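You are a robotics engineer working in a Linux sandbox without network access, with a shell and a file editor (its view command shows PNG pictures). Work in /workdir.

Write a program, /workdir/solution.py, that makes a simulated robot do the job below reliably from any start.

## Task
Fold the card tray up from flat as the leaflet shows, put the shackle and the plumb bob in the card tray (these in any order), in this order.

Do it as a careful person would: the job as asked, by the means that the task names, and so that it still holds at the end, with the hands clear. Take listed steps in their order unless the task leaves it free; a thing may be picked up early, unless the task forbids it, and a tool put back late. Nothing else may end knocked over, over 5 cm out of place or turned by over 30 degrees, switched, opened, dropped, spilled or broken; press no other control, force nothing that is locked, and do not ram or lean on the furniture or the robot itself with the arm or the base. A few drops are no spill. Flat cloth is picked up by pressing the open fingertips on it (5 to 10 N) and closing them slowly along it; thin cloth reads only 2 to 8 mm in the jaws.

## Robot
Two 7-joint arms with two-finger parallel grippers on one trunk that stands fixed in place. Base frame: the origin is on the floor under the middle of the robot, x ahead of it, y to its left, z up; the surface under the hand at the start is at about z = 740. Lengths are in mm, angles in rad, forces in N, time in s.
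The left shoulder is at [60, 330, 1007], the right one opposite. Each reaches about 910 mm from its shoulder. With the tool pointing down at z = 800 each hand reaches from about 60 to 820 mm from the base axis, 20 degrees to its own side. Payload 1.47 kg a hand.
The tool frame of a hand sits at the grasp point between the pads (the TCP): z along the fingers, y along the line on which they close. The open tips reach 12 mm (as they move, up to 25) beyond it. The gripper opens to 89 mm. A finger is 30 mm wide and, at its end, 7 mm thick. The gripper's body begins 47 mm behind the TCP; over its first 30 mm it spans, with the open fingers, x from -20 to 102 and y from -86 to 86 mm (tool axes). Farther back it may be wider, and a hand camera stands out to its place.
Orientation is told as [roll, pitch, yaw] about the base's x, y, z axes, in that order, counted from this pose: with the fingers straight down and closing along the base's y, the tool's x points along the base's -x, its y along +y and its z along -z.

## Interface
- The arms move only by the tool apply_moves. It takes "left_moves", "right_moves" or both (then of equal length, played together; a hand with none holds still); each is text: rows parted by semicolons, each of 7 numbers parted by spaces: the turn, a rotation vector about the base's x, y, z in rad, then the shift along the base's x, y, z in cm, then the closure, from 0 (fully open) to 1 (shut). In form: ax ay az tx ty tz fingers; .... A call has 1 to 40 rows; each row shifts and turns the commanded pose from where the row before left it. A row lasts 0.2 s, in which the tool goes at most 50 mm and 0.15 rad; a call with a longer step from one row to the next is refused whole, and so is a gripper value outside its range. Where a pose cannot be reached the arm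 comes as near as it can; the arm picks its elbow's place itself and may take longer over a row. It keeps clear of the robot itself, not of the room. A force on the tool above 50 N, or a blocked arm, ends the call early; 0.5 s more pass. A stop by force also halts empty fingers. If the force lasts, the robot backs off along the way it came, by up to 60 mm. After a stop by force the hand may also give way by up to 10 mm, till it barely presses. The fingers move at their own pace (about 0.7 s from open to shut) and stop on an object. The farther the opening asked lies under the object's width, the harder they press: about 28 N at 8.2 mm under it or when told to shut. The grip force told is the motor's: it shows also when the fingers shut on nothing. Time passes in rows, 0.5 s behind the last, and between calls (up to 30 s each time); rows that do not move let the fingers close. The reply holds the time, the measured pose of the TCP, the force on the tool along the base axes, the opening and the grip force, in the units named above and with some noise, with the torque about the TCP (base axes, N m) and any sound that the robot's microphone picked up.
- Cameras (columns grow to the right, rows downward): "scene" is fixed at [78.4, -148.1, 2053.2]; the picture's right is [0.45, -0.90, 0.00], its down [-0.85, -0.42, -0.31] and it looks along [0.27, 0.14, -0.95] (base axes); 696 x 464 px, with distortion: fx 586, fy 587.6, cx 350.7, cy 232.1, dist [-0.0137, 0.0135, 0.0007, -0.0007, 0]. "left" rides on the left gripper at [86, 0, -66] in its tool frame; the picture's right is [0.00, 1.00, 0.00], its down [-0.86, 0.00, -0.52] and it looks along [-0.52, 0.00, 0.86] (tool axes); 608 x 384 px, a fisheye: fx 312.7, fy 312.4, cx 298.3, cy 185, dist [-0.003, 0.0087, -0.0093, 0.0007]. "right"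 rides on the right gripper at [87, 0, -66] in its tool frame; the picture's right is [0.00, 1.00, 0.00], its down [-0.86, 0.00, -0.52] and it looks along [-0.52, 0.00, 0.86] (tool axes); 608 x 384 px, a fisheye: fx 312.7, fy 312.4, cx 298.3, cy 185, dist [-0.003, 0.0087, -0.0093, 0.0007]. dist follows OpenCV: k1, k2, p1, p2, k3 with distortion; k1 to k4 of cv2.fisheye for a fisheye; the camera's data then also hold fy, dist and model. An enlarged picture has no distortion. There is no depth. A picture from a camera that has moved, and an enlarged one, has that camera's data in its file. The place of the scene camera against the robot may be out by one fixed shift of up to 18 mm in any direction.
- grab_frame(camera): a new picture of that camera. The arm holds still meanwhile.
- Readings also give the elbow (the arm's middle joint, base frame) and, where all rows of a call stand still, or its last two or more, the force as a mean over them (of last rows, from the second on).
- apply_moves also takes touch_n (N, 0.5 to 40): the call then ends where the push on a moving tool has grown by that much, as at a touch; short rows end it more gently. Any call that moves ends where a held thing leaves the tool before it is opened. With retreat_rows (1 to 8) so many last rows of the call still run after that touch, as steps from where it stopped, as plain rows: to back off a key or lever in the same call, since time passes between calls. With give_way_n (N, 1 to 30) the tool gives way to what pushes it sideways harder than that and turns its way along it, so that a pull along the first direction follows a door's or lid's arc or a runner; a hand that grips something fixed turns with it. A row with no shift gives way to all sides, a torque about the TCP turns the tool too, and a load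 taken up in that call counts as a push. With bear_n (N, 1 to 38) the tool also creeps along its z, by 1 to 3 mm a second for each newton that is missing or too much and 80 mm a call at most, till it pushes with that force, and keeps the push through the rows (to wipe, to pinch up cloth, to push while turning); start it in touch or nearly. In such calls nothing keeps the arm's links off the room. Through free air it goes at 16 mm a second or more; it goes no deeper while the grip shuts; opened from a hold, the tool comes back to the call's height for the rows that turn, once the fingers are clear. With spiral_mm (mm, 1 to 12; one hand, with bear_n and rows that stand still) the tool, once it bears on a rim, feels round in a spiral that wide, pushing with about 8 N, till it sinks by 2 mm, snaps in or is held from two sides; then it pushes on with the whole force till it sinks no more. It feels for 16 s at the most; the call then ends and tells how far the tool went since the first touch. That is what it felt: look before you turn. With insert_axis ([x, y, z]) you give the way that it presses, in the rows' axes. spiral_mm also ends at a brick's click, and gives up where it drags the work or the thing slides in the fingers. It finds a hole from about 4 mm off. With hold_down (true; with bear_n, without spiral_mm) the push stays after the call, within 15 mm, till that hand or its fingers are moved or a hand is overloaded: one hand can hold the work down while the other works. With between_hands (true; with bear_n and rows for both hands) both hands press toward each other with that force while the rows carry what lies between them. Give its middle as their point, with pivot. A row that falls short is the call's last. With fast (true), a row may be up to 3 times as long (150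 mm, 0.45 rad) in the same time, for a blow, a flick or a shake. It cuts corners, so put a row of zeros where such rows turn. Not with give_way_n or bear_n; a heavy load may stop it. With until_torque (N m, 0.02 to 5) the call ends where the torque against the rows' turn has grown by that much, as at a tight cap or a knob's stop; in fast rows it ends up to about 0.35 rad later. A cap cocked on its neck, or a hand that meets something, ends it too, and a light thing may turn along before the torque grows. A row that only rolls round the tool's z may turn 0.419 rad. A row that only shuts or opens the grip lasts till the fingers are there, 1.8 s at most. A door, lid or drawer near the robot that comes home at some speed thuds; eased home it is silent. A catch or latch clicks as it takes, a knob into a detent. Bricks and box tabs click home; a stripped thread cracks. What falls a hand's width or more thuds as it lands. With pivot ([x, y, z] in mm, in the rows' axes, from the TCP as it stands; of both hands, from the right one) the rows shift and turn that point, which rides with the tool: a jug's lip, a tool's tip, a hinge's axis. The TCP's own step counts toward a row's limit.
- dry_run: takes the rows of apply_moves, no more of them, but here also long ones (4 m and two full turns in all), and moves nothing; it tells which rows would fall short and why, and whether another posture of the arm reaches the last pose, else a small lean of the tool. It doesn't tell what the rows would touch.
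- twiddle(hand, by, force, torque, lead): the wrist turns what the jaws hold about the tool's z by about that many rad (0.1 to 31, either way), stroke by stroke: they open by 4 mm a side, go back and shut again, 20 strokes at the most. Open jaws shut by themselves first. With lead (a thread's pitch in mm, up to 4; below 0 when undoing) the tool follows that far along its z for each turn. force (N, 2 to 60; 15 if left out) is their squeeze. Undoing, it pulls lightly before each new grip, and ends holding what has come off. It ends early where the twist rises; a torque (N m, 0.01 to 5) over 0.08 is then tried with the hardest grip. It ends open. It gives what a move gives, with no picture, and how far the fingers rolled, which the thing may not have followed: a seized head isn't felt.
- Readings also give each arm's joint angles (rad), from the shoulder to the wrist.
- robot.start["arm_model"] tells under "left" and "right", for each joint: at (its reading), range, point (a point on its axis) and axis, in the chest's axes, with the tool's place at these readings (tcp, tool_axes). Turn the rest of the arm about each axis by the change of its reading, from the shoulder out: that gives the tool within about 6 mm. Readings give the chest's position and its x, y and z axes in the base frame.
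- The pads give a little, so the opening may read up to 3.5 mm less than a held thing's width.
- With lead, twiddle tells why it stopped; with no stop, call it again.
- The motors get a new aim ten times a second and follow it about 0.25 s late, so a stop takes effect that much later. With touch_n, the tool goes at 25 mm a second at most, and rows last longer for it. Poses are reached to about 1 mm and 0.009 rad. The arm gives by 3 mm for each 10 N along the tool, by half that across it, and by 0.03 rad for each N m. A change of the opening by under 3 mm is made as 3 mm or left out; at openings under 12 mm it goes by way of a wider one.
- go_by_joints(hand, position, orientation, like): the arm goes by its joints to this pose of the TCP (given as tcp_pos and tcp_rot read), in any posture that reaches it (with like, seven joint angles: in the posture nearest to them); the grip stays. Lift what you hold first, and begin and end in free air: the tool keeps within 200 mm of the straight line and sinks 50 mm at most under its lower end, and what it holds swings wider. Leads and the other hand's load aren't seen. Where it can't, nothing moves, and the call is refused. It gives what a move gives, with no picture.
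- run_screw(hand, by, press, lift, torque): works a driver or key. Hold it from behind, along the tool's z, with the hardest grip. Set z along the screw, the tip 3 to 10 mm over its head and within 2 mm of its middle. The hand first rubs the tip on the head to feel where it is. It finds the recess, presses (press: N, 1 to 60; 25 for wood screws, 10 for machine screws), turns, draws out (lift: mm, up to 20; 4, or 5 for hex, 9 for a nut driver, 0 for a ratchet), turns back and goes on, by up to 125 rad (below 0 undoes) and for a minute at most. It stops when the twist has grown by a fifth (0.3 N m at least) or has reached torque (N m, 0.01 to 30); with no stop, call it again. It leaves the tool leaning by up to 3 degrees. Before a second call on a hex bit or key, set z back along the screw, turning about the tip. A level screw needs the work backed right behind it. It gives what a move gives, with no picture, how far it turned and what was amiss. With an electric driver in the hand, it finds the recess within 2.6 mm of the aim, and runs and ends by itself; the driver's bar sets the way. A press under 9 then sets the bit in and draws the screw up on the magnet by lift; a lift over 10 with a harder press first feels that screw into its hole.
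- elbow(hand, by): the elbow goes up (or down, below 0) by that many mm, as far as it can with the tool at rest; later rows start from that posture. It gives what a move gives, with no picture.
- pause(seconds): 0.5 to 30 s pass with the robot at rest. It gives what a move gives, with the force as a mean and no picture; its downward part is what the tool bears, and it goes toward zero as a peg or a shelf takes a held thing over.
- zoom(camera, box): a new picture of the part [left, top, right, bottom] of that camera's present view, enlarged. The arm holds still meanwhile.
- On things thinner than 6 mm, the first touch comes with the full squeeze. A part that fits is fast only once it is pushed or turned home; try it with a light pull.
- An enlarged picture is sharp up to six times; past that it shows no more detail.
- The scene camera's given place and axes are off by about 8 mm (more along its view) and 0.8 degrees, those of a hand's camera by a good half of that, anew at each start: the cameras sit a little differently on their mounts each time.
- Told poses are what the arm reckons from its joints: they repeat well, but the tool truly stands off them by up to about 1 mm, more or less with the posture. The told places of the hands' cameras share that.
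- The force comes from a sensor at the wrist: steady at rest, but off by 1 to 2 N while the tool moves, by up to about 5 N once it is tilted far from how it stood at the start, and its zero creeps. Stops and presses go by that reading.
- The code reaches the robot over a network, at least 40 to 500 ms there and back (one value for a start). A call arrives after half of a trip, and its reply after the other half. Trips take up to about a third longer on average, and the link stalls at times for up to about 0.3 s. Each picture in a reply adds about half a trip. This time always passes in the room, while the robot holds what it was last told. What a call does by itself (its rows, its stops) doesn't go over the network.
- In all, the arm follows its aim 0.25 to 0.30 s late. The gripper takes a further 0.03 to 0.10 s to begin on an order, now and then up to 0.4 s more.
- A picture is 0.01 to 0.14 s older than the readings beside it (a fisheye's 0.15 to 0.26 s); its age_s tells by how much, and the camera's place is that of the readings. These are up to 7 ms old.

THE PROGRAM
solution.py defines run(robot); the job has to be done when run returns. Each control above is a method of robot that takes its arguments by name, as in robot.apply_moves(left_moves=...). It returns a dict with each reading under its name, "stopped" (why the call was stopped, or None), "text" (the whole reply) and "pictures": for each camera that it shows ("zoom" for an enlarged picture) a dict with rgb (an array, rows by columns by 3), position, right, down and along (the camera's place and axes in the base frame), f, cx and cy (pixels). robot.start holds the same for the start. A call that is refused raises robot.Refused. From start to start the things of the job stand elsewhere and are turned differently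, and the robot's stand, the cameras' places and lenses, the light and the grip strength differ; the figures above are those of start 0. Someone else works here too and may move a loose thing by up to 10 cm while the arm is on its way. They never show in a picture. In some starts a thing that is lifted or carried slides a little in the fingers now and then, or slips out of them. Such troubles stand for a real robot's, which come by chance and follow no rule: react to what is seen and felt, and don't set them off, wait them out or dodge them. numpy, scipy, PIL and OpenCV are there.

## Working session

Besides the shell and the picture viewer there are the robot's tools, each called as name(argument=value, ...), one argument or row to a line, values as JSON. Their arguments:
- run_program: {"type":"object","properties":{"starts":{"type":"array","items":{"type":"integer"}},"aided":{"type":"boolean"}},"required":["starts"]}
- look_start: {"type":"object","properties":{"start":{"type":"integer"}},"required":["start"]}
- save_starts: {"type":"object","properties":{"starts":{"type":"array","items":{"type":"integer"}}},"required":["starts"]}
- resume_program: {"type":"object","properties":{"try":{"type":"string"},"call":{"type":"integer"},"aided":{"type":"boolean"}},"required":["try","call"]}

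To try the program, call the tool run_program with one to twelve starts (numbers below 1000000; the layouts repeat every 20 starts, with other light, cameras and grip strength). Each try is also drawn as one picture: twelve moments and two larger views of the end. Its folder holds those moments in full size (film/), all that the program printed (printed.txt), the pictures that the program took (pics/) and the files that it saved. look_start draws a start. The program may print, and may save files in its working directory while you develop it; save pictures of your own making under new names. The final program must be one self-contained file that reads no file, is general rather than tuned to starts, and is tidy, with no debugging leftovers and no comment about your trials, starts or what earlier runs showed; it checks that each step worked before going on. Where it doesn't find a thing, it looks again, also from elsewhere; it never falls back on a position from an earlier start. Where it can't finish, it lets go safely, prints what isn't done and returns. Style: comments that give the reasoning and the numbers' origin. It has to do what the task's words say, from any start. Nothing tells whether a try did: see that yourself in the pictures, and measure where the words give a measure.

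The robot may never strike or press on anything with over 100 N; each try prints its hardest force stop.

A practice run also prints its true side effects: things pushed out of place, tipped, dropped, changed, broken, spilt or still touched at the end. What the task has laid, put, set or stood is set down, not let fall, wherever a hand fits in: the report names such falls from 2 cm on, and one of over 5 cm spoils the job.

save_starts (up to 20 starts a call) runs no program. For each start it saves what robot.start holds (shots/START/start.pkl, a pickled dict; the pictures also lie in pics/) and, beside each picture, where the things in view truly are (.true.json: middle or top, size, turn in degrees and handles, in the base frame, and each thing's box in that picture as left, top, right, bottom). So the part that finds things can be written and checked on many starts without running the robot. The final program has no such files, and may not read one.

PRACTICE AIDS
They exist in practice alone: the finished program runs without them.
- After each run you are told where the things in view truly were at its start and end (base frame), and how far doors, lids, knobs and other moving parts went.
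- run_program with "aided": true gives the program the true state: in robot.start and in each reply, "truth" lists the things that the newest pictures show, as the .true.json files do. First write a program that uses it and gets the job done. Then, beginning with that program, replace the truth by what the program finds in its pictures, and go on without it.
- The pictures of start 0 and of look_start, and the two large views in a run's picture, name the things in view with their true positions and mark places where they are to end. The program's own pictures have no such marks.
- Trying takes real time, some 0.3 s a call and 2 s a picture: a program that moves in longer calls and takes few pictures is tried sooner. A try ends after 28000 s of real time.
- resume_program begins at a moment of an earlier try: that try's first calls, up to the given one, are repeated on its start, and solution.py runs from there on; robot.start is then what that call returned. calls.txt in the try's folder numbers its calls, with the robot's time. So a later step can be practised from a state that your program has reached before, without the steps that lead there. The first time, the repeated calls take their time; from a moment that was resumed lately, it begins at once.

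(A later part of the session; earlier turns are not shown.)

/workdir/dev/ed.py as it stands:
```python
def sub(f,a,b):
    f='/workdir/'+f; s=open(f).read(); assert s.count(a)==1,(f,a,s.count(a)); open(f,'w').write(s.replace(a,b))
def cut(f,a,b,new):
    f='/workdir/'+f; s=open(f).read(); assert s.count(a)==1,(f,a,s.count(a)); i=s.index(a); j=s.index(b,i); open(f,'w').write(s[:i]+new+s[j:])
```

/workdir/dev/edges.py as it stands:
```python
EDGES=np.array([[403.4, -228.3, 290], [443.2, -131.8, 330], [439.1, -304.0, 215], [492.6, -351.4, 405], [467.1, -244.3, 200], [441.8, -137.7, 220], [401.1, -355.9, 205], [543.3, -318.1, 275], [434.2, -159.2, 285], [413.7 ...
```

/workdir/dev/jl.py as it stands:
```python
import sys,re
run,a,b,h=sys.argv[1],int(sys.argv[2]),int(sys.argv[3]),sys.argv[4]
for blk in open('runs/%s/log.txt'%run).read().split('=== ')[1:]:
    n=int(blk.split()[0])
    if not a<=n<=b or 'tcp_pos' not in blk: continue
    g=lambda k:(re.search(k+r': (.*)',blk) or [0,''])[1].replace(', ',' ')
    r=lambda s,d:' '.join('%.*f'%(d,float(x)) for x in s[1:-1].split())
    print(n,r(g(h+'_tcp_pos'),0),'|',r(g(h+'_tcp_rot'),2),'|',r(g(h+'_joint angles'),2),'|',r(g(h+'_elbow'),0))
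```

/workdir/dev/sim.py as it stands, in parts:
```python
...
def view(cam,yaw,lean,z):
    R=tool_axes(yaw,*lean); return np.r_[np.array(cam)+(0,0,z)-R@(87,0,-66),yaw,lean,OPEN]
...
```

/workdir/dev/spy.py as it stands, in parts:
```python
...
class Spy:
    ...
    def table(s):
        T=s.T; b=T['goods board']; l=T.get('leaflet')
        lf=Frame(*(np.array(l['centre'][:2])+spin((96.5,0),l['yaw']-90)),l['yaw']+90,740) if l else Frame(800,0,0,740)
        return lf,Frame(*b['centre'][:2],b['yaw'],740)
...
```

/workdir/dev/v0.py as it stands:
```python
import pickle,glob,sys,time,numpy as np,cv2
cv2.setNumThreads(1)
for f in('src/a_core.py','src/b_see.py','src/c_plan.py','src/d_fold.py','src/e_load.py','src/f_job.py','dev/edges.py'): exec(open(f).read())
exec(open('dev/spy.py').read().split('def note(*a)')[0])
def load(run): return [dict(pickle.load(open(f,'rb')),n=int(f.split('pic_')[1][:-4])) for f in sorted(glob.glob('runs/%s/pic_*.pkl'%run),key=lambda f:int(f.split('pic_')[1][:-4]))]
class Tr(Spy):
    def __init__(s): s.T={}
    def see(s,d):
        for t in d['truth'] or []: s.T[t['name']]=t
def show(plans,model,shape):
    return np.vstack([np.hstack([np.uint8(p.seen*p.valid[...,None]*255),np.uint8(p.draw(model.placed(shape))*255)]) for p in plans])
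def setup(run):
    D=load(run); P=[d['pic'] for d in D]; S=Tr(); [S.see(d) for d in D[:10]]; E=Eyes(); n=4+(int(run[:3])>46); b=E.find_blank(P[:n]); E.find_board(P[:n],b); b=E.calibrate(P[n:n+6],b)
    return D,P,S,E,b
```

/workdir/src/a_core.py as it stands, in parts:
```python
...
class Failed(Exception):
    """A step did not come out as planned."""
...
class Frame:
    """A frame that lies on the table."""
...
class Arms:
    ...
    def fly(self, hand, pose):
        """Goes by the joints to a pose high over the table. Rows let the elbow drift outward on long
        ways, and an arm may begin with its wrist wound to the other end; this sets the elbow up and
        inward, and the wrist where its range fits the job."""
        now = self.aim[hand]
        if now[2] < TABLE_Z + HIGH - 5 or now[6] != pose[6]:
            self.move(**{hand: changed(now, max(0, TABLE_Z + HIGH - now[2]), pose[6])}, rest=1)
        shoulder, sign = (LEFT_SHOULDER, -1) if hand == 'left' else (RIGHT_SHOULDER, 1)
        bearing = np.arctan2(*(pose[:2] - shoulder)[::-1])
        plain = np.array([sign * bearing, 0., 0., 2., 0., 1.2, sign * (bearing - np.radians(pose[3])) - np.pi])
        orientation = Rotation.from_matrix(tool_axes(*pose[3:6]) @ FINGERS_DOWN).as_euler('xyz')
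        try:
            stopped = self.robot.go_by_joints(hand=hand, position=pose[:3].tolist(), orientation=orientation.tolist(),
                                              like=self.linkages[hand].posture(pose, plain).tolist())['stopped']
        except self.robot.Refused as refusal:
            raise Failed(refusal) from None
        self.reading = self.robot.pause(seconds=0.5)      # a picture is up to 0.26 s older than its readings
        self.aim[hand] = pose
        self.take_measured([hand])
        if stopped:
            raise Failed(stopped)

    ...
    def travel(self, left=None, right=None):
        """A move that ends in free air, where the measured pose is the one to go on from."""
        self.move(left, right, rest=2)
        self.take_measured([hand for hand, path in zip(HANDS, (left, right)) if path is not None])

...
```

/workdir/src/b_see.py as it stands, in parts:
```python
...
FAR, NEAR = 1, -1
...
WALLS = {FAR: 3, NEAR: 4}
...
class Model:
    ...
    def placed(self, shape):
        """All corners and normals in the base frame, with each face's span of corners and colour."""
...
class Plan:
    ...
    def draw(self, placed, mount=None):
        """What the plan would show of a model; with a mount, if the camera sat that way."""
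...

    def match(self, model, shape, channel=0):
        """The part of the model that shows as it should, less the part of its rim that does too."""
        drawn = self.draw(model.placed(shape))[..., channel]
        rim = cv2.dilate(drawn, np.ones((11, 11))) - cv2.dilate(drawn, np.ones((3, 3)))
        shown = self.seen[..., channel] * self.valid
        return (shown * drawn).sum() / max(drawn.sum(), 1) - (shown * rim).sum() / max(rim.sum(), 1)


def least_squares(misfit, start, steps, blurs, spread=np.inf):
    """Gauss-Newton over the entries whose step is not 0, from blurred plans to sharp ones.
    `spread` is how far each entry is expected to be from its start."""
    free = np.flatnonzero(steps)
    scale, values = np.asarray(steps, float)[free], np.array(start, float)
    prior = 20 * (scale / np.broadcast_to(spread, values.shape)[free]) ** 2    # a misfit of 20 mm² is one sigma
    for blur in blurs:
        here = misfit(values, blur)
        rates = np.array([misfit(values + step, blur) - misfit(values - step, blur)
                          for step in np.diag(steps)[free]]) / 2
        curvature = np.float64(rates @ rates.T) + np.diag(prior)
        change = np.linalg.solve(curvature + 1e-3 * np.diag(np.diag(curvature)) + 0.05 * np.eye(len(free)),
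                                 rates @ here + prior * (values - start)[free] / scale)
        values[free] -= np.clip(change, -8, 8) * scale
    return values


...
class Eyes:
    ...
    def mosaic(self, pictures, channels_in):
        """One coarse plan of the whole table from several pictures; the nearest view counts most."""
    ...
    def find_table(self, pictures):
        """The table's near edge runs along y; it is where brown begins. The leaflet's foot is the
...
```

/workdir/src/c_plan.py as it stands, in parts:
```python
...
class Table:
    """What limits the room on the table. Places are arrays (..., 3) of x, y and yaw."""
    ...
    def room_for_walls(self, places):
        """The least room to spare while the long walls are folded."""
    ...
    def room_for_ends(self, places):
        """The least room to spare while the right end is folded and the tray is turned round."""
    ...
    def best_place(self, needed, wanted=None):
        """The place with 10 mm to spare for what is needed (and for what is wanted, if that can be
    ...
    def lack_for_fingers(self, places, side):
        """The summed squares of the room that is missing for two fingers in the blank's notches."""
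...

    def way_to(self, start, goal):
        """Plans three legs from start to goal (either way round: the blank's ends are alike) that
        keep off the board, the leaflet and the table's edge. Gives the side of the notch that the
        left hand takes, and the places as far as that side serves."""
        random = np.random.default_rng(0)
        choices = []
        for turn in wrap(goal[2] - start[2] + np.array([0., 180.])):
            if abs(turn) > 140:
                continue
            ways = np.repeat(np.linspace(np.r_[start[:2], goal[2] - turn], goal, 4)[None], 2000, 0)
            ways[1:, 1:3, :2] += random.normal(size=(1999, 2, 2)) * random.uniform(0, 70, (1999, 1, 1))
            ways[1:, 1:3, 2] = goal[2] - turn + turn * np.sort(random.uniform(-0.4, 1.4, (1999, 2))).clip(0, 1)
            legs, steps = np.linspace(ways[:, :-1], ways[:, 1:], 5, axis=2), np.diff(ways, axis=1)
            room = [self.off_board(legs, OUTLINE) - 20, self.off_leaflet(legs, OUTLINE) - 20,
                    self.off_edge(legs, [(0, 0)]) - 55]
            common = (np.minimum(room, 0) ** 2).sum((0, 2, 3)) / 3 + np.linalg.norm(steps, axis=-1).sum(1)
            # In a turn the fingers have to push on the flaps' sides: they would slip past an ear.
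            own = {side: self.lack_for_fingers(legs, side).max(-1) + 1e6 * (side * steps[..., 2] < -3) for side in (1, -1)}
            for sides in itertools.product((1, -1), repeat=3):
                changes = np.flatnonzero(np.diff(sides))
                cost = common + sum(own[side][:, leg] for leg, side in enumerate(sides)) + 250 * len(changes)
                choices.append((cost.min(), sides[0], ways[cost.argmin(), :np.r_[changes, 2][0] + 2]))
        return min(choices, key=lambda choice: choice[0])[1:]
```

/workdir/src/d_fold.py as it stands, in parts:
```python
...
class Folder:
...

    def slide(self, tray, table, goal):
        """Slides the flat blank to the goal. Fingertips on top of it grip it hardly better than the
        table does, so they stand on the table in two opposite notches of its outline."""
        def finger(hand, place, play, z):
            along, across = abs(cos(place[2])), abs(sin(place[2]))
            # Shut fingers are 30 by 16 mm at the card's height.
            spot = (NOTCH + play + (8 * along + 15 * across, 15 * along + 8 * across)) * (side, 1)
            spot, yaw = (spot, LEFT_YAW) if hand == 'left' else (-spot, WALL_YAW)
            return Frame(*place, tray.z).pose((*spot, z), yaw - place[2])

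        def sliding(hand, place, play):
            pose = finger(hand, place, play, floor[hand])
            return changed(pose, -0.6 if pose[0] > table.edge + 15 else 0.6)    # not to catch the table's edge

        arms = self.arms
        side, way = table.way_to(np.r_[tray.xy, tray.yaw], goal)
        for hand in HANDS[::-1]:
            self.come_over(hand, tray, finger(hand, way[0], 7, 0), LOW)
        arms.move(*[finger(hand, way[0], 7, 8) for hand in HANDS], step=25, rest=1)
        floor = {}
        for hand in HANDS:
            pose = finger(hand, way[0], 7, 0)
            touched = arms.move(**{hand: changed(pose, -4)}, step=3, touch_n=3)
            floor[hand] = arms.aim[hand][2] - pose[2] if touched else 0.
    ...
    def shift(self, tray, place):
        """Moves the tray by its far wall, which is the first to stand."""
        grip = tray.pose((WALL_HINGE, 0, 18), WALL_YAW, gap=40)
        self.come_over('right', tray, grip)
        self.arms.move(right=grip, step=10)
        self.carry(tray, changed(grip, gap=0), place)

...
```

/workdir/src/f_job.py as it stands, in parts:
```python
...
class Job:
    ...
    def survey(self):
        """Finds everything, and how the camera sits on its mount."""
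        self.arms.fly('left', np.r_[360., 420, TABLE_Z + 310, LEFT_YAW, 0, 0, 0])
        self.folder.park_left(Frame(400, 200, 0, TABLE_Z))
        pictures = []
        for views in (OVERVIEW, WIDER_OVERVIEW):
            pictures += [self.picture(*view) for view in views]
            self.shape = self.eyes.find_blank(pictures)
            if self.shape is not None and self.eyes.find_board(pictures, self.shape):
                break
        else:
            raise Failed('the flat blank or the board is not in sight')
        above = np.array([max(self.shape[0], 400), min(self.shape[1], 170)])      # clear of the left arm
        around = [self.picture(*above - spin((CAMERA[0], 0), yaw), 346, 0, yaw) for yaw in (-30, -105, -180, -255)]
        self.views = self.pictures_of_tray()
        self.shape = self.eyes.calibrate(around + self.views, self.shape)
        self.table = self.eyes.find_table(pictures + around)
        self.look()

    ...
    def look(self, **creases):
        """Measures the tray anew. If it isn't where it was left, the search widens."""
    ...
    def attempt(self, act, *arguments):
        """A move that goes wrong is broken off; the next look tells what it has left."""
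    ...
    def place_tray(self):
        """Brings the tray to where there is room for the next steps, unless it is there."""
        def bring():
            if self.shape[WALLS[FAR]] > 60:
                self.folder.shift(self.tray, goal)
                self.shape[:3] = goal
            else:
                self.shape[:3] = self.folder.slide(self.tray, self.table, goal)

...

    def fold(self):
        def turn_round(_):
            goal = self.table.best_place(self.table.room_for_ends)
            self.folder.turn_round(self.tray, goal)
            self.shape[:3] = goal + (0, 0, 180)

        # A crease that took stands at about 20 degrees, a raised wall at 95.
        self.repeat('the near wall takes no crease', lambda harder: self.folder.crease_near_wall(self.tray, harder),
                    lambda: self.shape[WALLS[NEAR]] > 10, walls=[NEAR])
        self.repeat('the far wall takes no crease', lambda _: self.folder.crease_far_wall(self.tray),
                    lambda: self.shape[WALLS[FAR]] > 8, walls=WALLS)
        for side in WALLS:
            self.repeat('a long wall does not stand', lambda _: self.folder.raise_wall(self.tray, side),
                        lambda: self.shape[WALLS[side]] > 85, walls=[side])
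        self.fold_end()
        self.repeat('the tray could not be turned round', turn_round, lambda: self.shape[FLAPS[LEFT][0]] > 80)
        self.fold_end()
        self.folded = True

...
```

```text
truly, at the start (base frame, mm): card tray middle [402.0, 146.0, 741.0], turned -49.0 degrees; shackle middle [398.0, -118.0, 759.0], turned 21.0 degrees; card tray inside top [405.0, 149.0, 743.0], turned -49.0 degrees; plumb bob middle [438.0, -219.0, 761.0], turned 101.0 degrees; card tray back wall middle [463.0, 199.0, 741.0], turned to -0.0 degrees (shut 90.0, open 0.0); card tray left back ear middle [390.0, 281.0, 741.0], turned to 0.0 degrees (shut 90.0, open 0.0); card tray left outer wall middle [328.0, 231.0, 741.0], turned to 0.0 degrees (shut 90.0, open 0.0); leaflet middle [663.0, 239.0, 873.0], turned -78.0 degrees; card tray front wall middle [341.0, 94.0, 741.0], turned to -0.0 degrees (shut 90.0, open 0.0); card tray right back ear middle [533.0, 115.0, 741.0], turned to -0.0 degrees (shut 90.0, open 0.0); card tray right outer wall middle [475.0, 61.0, 741.0], turned to 0.0 degrees (shut 90.0, open 0.0); goods board middle [418.0, -168.0, 744.0], turned 21.0 degrees; card tray left wall top middle [310.0, 252.0, 741.0], turned to -0.0 degrees (shut 90.0, open 0.0); card tray right wall top middle [493.0, 40.0, 741.0], turned to -0.0 degrees (shut 90.0, open 0.0); card tray left front ear middle [270.0, 177.0, 741.0], turned to -0.0 degrees (shut 90.0, open 0.0); card tray left inner wall middle [293.0, 272.0, 741.0], turned to -0.0 degrees (shut 90.0, open 0.0)
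truly, at the end (base frame, mm): card tray middle [391.0, 202.0, 741.0], turned -81.0 degrees; shackle middle [397.0, 176.0, 752.0], turned -80.0 degrees; card tray inside top [395.0, 202.0, 743.0], turned -81.0 degrees; plumb bob middle [387.0, 240.0, 755.0], turned 9.0 degrees; card tray right outer wall middle [409.0, 91.0, 742.0], turned to 0.0 degrees (shut 90.0, open 0.0); card tray right wall top middle [413.0, 63.0, 742.0], turned to -0.0 degrees (shut 90.0, open 0.0); card tray right back ear middle [487.0, 106.0, 742.0], turned to 0.0 degrees (shut 90.0, open 0.0); card tray right inner wall middle [418.0, 37.0, 742.0], turned to 0.0 degrees (shut 90.0, open 0.0); card tray right front ear middle [330.0, 81.0, 742.0], turned to 0.0 degrees (shut 90.0, open 0.0); card tray back wall middle [471.0, 215.0, 742.0], turned to 0.0 degrees (shut 90.0, open 0.0); card tray front wall middle [311.0, 189.0, 742.0], turned to 0.0 degrees (shut 90.0, open 0.0); card tray left inner wall middle [364.0, 366.0, 742.0], turned to 0.0 degrees (shut 90.0, open 0.0); card tray left wall top middle [369.0, 340.0, 742.0], turned to -0.0 degrees (shut 90.0, open 0.0); card tray left outer wall middle [373.0, 313.0, 742.0], turned to 0.0 degrees (shut 90.0, open 0.0); card tray left back ear middle [452.0, 322.0, 742.0], turned to 0.0 degrees (shut 90.0, open 0.0); leaflet middle [663.0, 239.0, 873.0], turned -78.0 degrees
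truly, parts that move: card tray back wall turns from 90 (shut) to 0 (open) degrees: -0 at the start, -0 to -0 on the way, 0 at the end; card tray left back ear turns from 90 (shut) to 0 (open) degrees: 0 at the start, 0 to 0 on the way, 0 at the end; card tray left outer wall turns from 90 (shut) to 0 (open) degrees: 0 at the start, 0 to 0 on the way, 0 at the end; card tray front wall turns from 90 (shut) to 0 (open) degrees: -0 at the start, -0 to -0 on the way, 0 at the end; card tray right back ear turns from 90 (shut) to 0 (open) degrees: -0 at the start, -0 to -0 on the way, 0 at the end; card tray right outer wall turns from 90 (shut) to 0 (open) degrees: 0 at the start, 0 to 0 on the way, 0 at the end; card tray left wall top turns from 90 (shut) to 0 (open) degrees: -0 at the start, -0.1 to -0 on the way, -0 at the end; card tray right wall top turns from 90 (shut) to 0 (open) degrees: -0 at the start, -0 to -0 on the way, -0 at the end

start 116: the program ran to its end; ended at 303 s after 177 calls; force stops 0; side effects: none; picture: runs/047_start116/film.png
truly, at the start (base frame, mm): card tray middle [415.0, 184.0, 741.0], turned 40.0 degrees; shackle middle [430.0, -184.0, 759.0], turned -155.0 degrees; card tray inside top [413.0, 188.0, 743.0], turned 40.0 degrees; plumb bob middle [384.0, -85.0, 761.0], turned -75.0 degrees; goods board middle [407.0, -135.0, 744.0], turned -155.0 degrees; card tray back wall middle [363.0, 246.0, 741.0], turned to -0.0 degrees (shut 90.0, open 0.0); card tray right back ear middle [448.0, 316.0, 741.0], turned to -0.0 degrees (shut 90.0, open 0.0); card tray right outer wall middle [501.0, 257.0, 741.0], turned to 0.0 degrees (shut 90.0, open 0.0); card tray left front ear middle [383.0, 53.0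, 741.0], turned to -0.0 degrees (shut 90.0, open 0.0); card tray left back ear middle [281.0, 174.0, 741.0], turned to 0.0 degrees (shut 90.0, open 0.0); card tray right wall top middle [522.0, 275.0, 741.0], turned to -0.0 degrees (shut 90.0, open 0.0); card tray front wall middle [467.0, 123.0, 741.0], turned to -0.0 degrees (shut 90.0, open 0.0); card tray left outer wall middle [329.0, 112.0, 741.0], turned to 0.0 degrees (shut 90.0, open 0.0); card tray right inner wall middle [543.0, 292.0, 741.0], turned to -0.0 degrees (shut 90.0, open 0.0); card tray right front ear middle [550.0, 195.0, 741.0], turned to -0.0 degrees (shut 90.0, open 0.0); card tray left wall top middle [309.0, 94.0, 741.0], turned to -0.0 degrees (shut 90.0, open 0.0)
truly, at the end (base frame, mm): card tray middle [415.0, 202.0, 742.0], turned 92.0 degrees; shackle middle [430.0, -184.0, 759.0], turned -155.0 degrees; card tray inside top [411.0, 202.0, 743.0], turned 92.0 degrees; plumb bob middle [384.0, -85.0, 761.0], turned -75.0 degrees; card tray left outer wall middle [420.0, 89.0, 742.0], turned to -0.0 degrees (shut 90.0, open 0.0); card tray left wall top middle [421.0, 62.0, 741.0], turned to -0.0 degrees (shut 90.0, open 0.0); card tray left front ear middle [499.0, 96.0, 742.0], turned to 0.0 degrees (shut 90.0, open 0.0); card tray left inner wall middle [423.0, 35.0, 742.0], turned to 0.0 degrees (shut 90.0, open 0.0); card tray left back ear middle [341.0, 89.0, 742.0], turned to 0.0 degrees (shut 90.0, open 0.0); card tray front wall middle [496.0, 205.0, 742.0], turned to -0.0 degrees (shut 90.0, open 0.0); card tray back wall middle [335.0, 198.0, 742.0], turned to -0.0 degrees (shut 90.0, open 0.0); leaflet middle [676.0, 98.0, 873.0], turned -101.0 degrees; card tray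 right inner wall middle [408.0, 368.0, 742.0], turned to 0.0 degrees (shut 90.0, open 0.0); card tray right wall top middle [409.0, 342.0, 741.0], turned to -0.0 degrees (shut 90.0, open 0.0); card tray right outer wall middle [411.0, 314.0, 742.0], turned to -0.0 degrees (shut 90.0, open 0.0); card tray right front ear middle [490.0, 315.0, 742.0], turned to 0.0 degrees (shut 90.0, open 0.0)
truly, parts that move: card tray back wall turns from 90 (shut) to 0 (open) degrees: -0 at the start, -0 to -0 on the way, -0 at the end; card tray right back ear turns from 90 (shut) to 0 (open) degrees: -0 at the start, -0 to -0 on the way, 0 at the end; card tray right outer wall turns from 90 (shut) to 0 (open) degrees: 0 at the start, 0 to 0 on the way, -0 at the end; card tray left front ear turns from 90 (shut) to 0 (open) degrees: -0 at the start, -0 to -0 on the way, 0 at the end; card tray left back ear turns from 90 (shut) to 0 (open) degrees: 0 at the start, 0 to 0 on the way, 0 at the end; card tray right wall top turns from 90 (shut) to 0 (open) degrees: -0 at the start, -0 to -0 on the way, -0 at the end; card tray front wall turns from 90 (shut) to 0 (open) degrees: -0 at the start, -0 to -0 on the way, -0 at the end; card tray left outer wall turns from 90 (shut) to 0 (open) degrees: 0 at the start, 0 to 0 on the way, -0 at the end
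Not done: the tray is not folded, the shackle is not in it, the plumb bob is not in it (the tray could not be brought to a free place).
```

```bash
cd /workdir; grep -h survey runs/047*/notes.txt | cut -c1-170; for s in 100 112 116 107; do echo $s; grep -v 'shackle\|bob\|lower\|survey' runs/047_start$s/notes.txt | sed 's/W0,0 E0,0 F0,0,0//; s/W-\?0,-\?0 E-\?0,-\?0 F-\?0,-\?0,-\?0//' ; done; grep -h elb runs/047*/notes.txt | sed 's/.*elb/elb/' | tr '\n' ' '; python3 dev/jl.py 047_start101 14 22 right; grep -h 'shackle\|bob' runs/047*/moves.txt | wc -l
```

```text
survey edge 287 lf 678,157,5 board 432,-199,-52 mount [-0.2 -1.8 -2.9  0.3 -0.1 -0.2] card 13,-12,-41,497 | err edge -3 lf 3/0 board 0,-1/1
survey edge 239 lf 614,-21,-11 board 379,-280,-36 mount [-0.1 -2.8  1.8  0.4  0.3  0.3] card 8,-10,-31,493 | err edge -166 lf 2/0 board -3,-9/2
survey edge 239 lf 568,148,5 board 509,-180,21 mount [-3.4 -0.9 -8.6  0.3  0.3 -0.1] card 10,-12,-37,505 | err edge -46 lf 1/0 board 0,-5/1
survey edge 188 lf 560,-52,-15 board 395,-307,-48 mount [ -1.7  -3.6 -10.7  -0.2   0.2   0.6] card 8,-14,-39,510 | err edge -217 lf -1/0 board -9,-2/0
survey edge 290 lf 578,308,20 board 455,-225,-48 mount [-3.5 -1.8 -1.3  0.3 -0.3  0.3] card 6,-21,-53,507 | err edge -40 lf -0/0 board -2,-3/-0
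survey edge 188 lf 473,-11,-13 board 407,-198,-43 mount [-4.  -1.9 -2.5  0.1  0.2 -0.1] card 6,-15,-39,503 | err edge -112 lf 1/0 board -2,-6/0
survey edge 188 lf 570,219,12 board 417,-163,21 mount [ 7.2 -1.3 -3.2  0.1 -0.1 -0.4] card 5,-19,-48,490 | err edge -82 lf 1/0 board -1,5/0
survey edge 191 lf 559,-11,-11 board 405,-134,25 mount [ 0.8 -3.2 -1.5  0.1 -0.1  0. ] card 8,-18,-48,514 | err edge -139 lf 3/0 board -2,1/-0
100
43 look @468,108,-46  | err [ 1.3 -1.3 -0.4]  elb-354
   slide to 435,155,4
62 look @451,154,-3  | err [ 1.3 -1.2 -0.3]  
   slide to 435,155,4
81 look @437,154,3  | err [ 1.5 -1.  -0.2]  
105 look @437,154,3  | err [ 1.3 -1.  -0.2]  
129 look @437,154,3  | err [ 1.3 -1.  -0.2]  
end 129 200.2
112
43 look @402,145,41  | err [-0.  -1.  -0.2]  elb-365
   slide to 423,125,41
62 look @420,126,40  | err [-0.1 -1.7 -0.2]  
   slide to 425,178,8
81 look @419,172,12  | err [ 0.1 -1.2 -0.1]  J4<3.1
   slide to 385,200,8
100 look @391,200,9  | err [ 0.3 -1.9  0.1]  
124 look @391,200,9  | err [ 0.3 -1.6  0.1]  
148 look @391,200,9  | err [ 0.1 -1.6  0.1]  
end 148 265.4
116
   m2 417,185,-50 q0.72 0s
43 look @417,185,-50  | err [ 1.7  0.6 -0.2]  
   slide to 402,199,-50
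   m2 409,191,-53 q0.71 0s
62 look @409,191,-53  | err [ 1.3  0.2 -0.4]  
   slide to 400,201,-53
   m2 407,195,-56 q0.69 0s
81 look @407,195,-56  | err [ 1.2  0.1 -0.2]  
   slide to 398,201,-56
   m2 404,198,-58 q0.70 0s
100 look @404,198,-58  | err [ 0.9  0.  -0.4]  
   slide to 396,203,-58
   m2 402,200,-59 q0.70 0s
119 look @402,200,-59  | err [ 0.8  0.  -0. ]  
   slide to 394,204,-59
   m2 401,201,-60 q0.69 0s
138 look @401,201,-60  | err [ 0.9  0.3 -0.6]  
   slide to 394,205,-60
   m2 400,203,-61 q0.69 0s
157 look @400,203,-61  | err [ 1.7 -0.3 -0.3]  
   slide to 415,205,4
   m2 417,202,2 q0.73 0s
176 look @417,202,2  | err [1.8 0.1 0. ]  
end 177 303.1
107
   m2 436,122,83 q0.55 0s
   m1 436,122,83 q0.70 0s
   m2 436,122,83 q0.56 0s
   m1 436,122,83 q0.70 0s
   m1 438,122,-97 q0.46 0s
   m1 437,121,83 q0.67 0s
   m1 437,122,-98 q0.70 0s
   m2 436,122,83 q0.54 0s
   m1 436,122,83 q0.70 0s
   m1 436,122,-97 q0.67 0s
   m1 437,122,83 q0.30 0s
   m1 438,122,-97 q0.61 0s
   m2 436,122,83 q0.56 0s
   m1 436,122,83 q0.70 0s
end 80 108.3
elb-354 elb-355 elb-342 elb-347 elb-355 elb-365 14 479 150 1060 | 0.00 0.33 3.14 | 0.89 0.41 0.08 1.31 -0.32 1.24 1.03 | 160 -200 1255
15 479 150 1060 | 0.00 0.33 3.14 | 0.89 0.41 0.08 1.32 -0.32 1.24 1.03 | 160 -201 1256
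17 487 150 1067 | 0.00 0.61 3.14 | 0.98 0.30 0.02 1.54 -0.61 1.03 1.25 | 135 -217 1272
18 487 150 1066 | 0.00 0.61 3.14 | 0.98 0.30 0.02 1.54 -0.61 1.03 1.25 | 135 -216 1272
21 486 150 1082 | 0.00 0.61 3.14 | 0.98 0.30 0.02 1.50 -0.59 1.06 1.23 | 135 -217 1272
42
```

```bash
cd /workdir; grep  elb runs/047*/notes.txt | sed 's/ look.*elb/ elb/; s/runs.047_//; s/.notes.txt//' | tr '\n' ' '; echo; grep -h 'shackle\|bob' runs/047*/notes.txt | awk '{print $2,$3,$4,$5,$6,$7,$8,$9,$10,$11}' | grep -v 'q0.00\|q-0' | sed 's/plumb bob/bob/' | awk '{k=$1" "$2; q=substr($5,2); if(!(k in mn)||q<mn[k])mn[k]=q; if(q>mx[k])mx[k]=q; e[k]=e[k]" "$8} END{for(k in mn)print k,mn[k],mx[k],e[k]}'; grep -h lower runs/047*/notes.txt | tr -s ' \n' ' '; cat > dev/v2.py <<'E'
exec(open('dev/v0.py').read())
rows=[]
for run in sys.argv[1:]:
    D,P,S,E,b=setup(run); T=E.find_table(P[:9]); P=P[:5]
    rgb=E.mosaic(P,lambda p:np.float32(p['rgb']))
    im=np.uint8(rgb.seen).copy(); im[int((T.edge-110)/3),::3]=(0,255,0)
    rows.append(im[::-1,::-1])
cv2.imwrite('v/o.png',np.vstack([np.hstack(rows[i:i+4]) for i in range(0,len(rows),4)])[:,:,::-1])
E
python3 dev/v2.py 047_start{100,102,104,106,107,108,112,116}
```

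```text
start100:43 elb-354 start104:43 elb-355 start106:81 elb-342 start108:43 elb-347 start111:43 elb-355 start112:43 elb-365 
bob r170 0.71 0.77  0,-1/1 1,0/1 1,1/1 2,0/0 3,-1/0 2,1/1 0,2/0
shackle r20 0.54 0.83  0,-2/1 0,-1/0 -1,-1/-1 4,0/-0 5,1/-1 -2,-0/-2 -2,-3/-1
bob r20 0.52 0.77  -1,-2/1 1,-1/0 -1,-1/0 6,1/-1 7,0/-1 -2,-0/0 -1,-2/-0
shackle r170 0.84 0.86  1,-1/-0 1,-0/1 2,0/1 3,-1/0 3,-2/-0 3,-0/0 2,1/1
shackle r70 0.82 0.86  2,-2/0 2,-2/1 2,-1/1 2,-1/1 2,-1/0 2,-1/0 2,-0/0 2,-0/0 3,-1/0 4,-1/0 2,-0/-0 2,-0/0 1,-2/-0 1,-2/-0
bob r70 0.85 0.90  3,-2/-0 2,-1/-0 2,-1/-1 3,0/-1 4,-1/0 3,-0/-1 2,-2/-0
bob r110 0.63 0.81  0,-2/0 1,-0/0 0,-0/0 4,1/0 4,-1/0 1,-0/-0 -1,0/0
shackle r110 0.87 0.91  1,-1/-1 0,-1/0 1,-1/1 3,-0/-0 4,-1/-0 2,-0/-0 0,-1/0
 lower 0.5 shift 1,0 gap 42.9 lower -0.9 shift 2,0 gap 27.5 lower 1.4 shift -0,-0 gap 42.9 lower 0.4 shift 1,0 gap 27.6 lower 0.4 shift 1,0 gap 42.9 lower -0.9 shift 1,0 gap 27.8 lower 0.5 shift 2,-0 gap 42.8 lower -1.2 shift 2,-0 gap 27.6 lower 0.2 shift 1,0 gap 42.8 lower -0.6 shift 3,0 gap 27.6 lower -0.3 shift 3,0 gap 42.8 lower -0.6 shift 2,0 gap 27.5 lower -0.2 shift 1,0 gap 42.9 lower -0.9 shift 2,0 gap 27.5 
```

View /workdir/v/o.png

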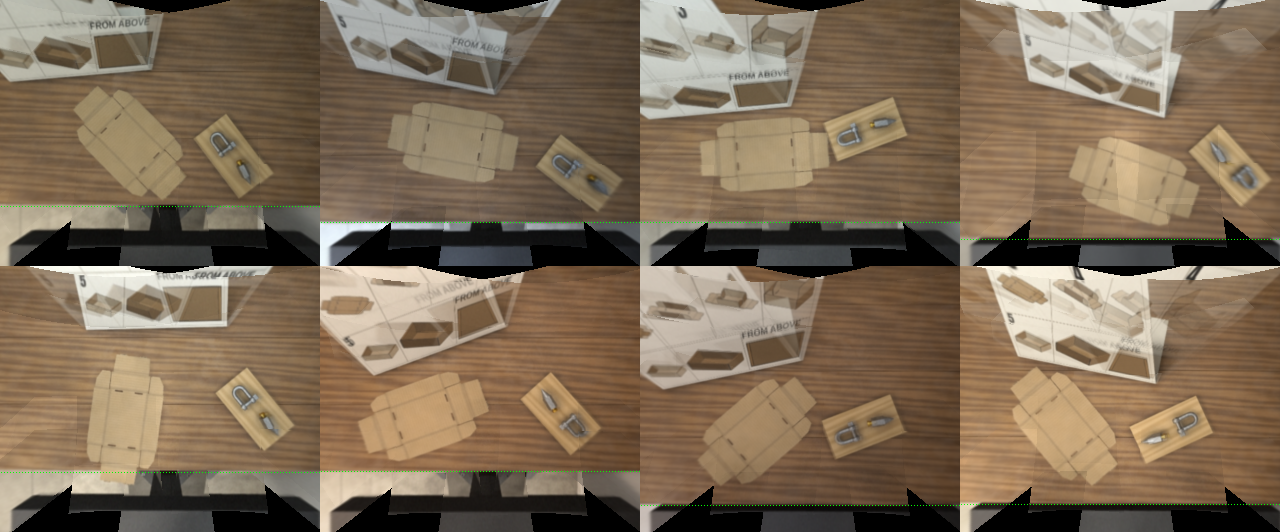

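```bash
cd /workdir; python3 - <<'E'
exec(open('dev/ed.py').read())
cut('src/b_see.py','    def match(self','\n\ndef least_squares','''    def match(self, model, shape, channel=0):
        """The part of the model that shows as it should, less the part of its rim that does too.
        Up to a third of the model may be out of view."""
        drawn = self.draw(model.placed(shape))[..., channel]
        rim = (cv2.dilate(drawn, np.ones((11, 11))) - cv2.dilate(drawn, np.ones((3, 3)))) * self.valid
        shown = self.seen[..., channel] * self.valid
        return ((shown * drawn).sum() / max((drawn * self.valid).sum(), drawn.sum() * 2 / 3, 1)
                - (shown * rim).sum() / max(rim.sum(), 1))
''')
sub('src/f_job.py','''        above = np.array([max(self.shape[0], 400), min(self.shape[1], 170)])      # clear of the left arm
''','''        above = np.clip(self.shape[:2], (400, -100), (470, 140))      # in easy reach and clear of the left arm
''')
sub('src/a_core.py','''        except self.robot.Refused as refusal:
            raise Failed(refusal) from None
''','''        except self.robot.Refused:
            return self.travel(**{hand: pose})
''')
sub('src/c_plan.py','def way_to(self, start, goal):','def way_to(self, start, goal, tries):')
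sub('src/c_plan.py','''left hand takes, and the places as far as that side serves."""''','''left hand takes, and the places as far as that side serves. The more slides it has
        taken so far, the more a change of sides costs."""''')
sub('src/c_plan.py','''                changes = np.flatnonzero(np.diff(sides))
                cost = common + sum(own[side][:, leg] for leg, side in enumerate(sides)) + 250 * len(changes)
                choices.append((cost.min(), sides[0], ways[cost.argmin(), :np.r_[changes, 2][0] + 2]))
''','''                changes = np.flatnonzero(np.diff(sides))
                parts = ways[:, :np.r_[changes, 2][0] + 2]
                # The first 10 mm of a slide go into the play between fingers and card.
                too_short = np.linalg.norm((parts[:, -1] - parts[:, 0]) * (1, 1, 2.5), axis=-1) < 30
                cost = (common + sum(own[side][:, leg] for leg, side in enumerate(sides))
                        + len(changes) * (250 * 2 ** tries + 1e4 * too_short))
                choices.append((cost.min(), sides[0], parts[cost.argmin()]))
''')
sub('src/d_fold.py','def slide(self, tray, table, goal):','def slide(self, tray, table, goal, tries):')
sub('src/d_fold.py','tray.yaw], goal)','tray.yaw], goal, tries)')
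cut('src/f_job.py','        def bring():','    def fold(self)','''        def bring(tries):
            if self.shape[WALLS[FAR]] > 60:
                self.folder.shift(self.tray, goal)
                self.shape[:3] = goal
            else:
                self.shape[:3] = self.folder.slide(self.tray, self.table, goal, tries)

        room = self.table.room_for_ends if self.shape[WALLS[NEAR]] > 60 else self.table.room_for_walls
        goal = self.table.best_place(room, self.table.room_for_ends)
        for tries in itertools.count():
            if (np.abs(self.shape[:3] - goal) < (30, 40, 6)).all() and room(self.shape[:3]) > min(room(goal) - 8, 2):
                return
            if tries == 7:
                raise Failed('the tray could not be brought to a free place')
            self.attempt(bring, tries)
            self.look()

''')
E
cat > dev/p1.py <<'E'
exec(open('dev/v0.py').read())
L={100:(287,(678,157,5),(432,-199,-52),(468,108,-46)),102:(239,(614,-21,-11),(379,-280,-36),(471,98,-10)),104:(239,(568,148,5),(509,-180,21),(434,123,4)),106:(188,(560,-52,-15),(395,-307,-48),(354,-24,-19)),108:(290,(578,308,20),(455,-225,-48),(447,186,19)),111:(188,(473,-11,-13),(407,-198,-43),(330,248,-25)),112:(188,(570,219,12),(417,-163,21),(402,145,41)),116:(191,(559,-11,-11),(405,-134,25),(417,185,-50)),3:(389,(691,232,11),(672,-284,-93),(573,42,-19))}
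for k,(e,l,b,now) in L.items():
    T=Table(e,Frame(*l,740),Frame(*b,740)); g=T.best_place(T.room_for_walls,T.room_for_ends); ge=T.best_place(T.room_for_ends,T.room_for_ends); now=np.array(now,float)
    print(k,g,'%.0f %.0f'%(T.room_for_walls(g),T.room_for_ends(g)),ge,'%.0f'%T.room_for_ends(ge),end=' ')
    for n in range(5):
        s,w=T.way_to(now,g,n); print('|',s,w[-1].round(),'%.0f'%T.lack_for_fingers(w,s).max(),end=' '); now=w[-1]
        if np.abs(now-g).max()<1: break
    print()
E
python3 dev/p1.py; ./mkd
```

```text
100 [440. 160.   4.] 42 12 [440. 160.   4.] 12 | 1 [440. 160.   4.] 0 
102 [425. 155.   4.] 48 10 [425. 155.   4.] 10 | 1 [425. 155.   4.] 0 
104 [380. 150.   4.] 14 13 [395. 150.   0.] 10 | 1 [380. 150.   4.] 0 
106 [395. 175.   0.] 24 9 [395. 180.   0.] 11 | -1 [369.  67. -16.] 0 | 1 [395. 175.   0.] 0 
108 [435. 145.   4.] 11 29 [440. 150.   4.] 24 | -1 [435. 145.   4.] 0 
111 [330. 160.   8.] 10 -40 [310. 205.  -4.] 10 | 1 [330. 160.   8.] 0 
112 [385. 200.   8.] 10 9 [390. 200.   0.] 11 | 1 [424. 113.  41.] 0 | -1 [408. 183.   8.] 727 | 1 [385. 200.   8.] 0 
116 [415. 210.   4.] 12 -25 [355. 220.   0.] 10 | -1 [404. 216. -50.] 0 | 1 [415. 210.   4.] 0 
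3 [490. 125.   4.] 13 10 [470. 140.   4.] 12 | -1 [520.  98. -19.] 0 | 1 [490. 125.   4.] 0 
```

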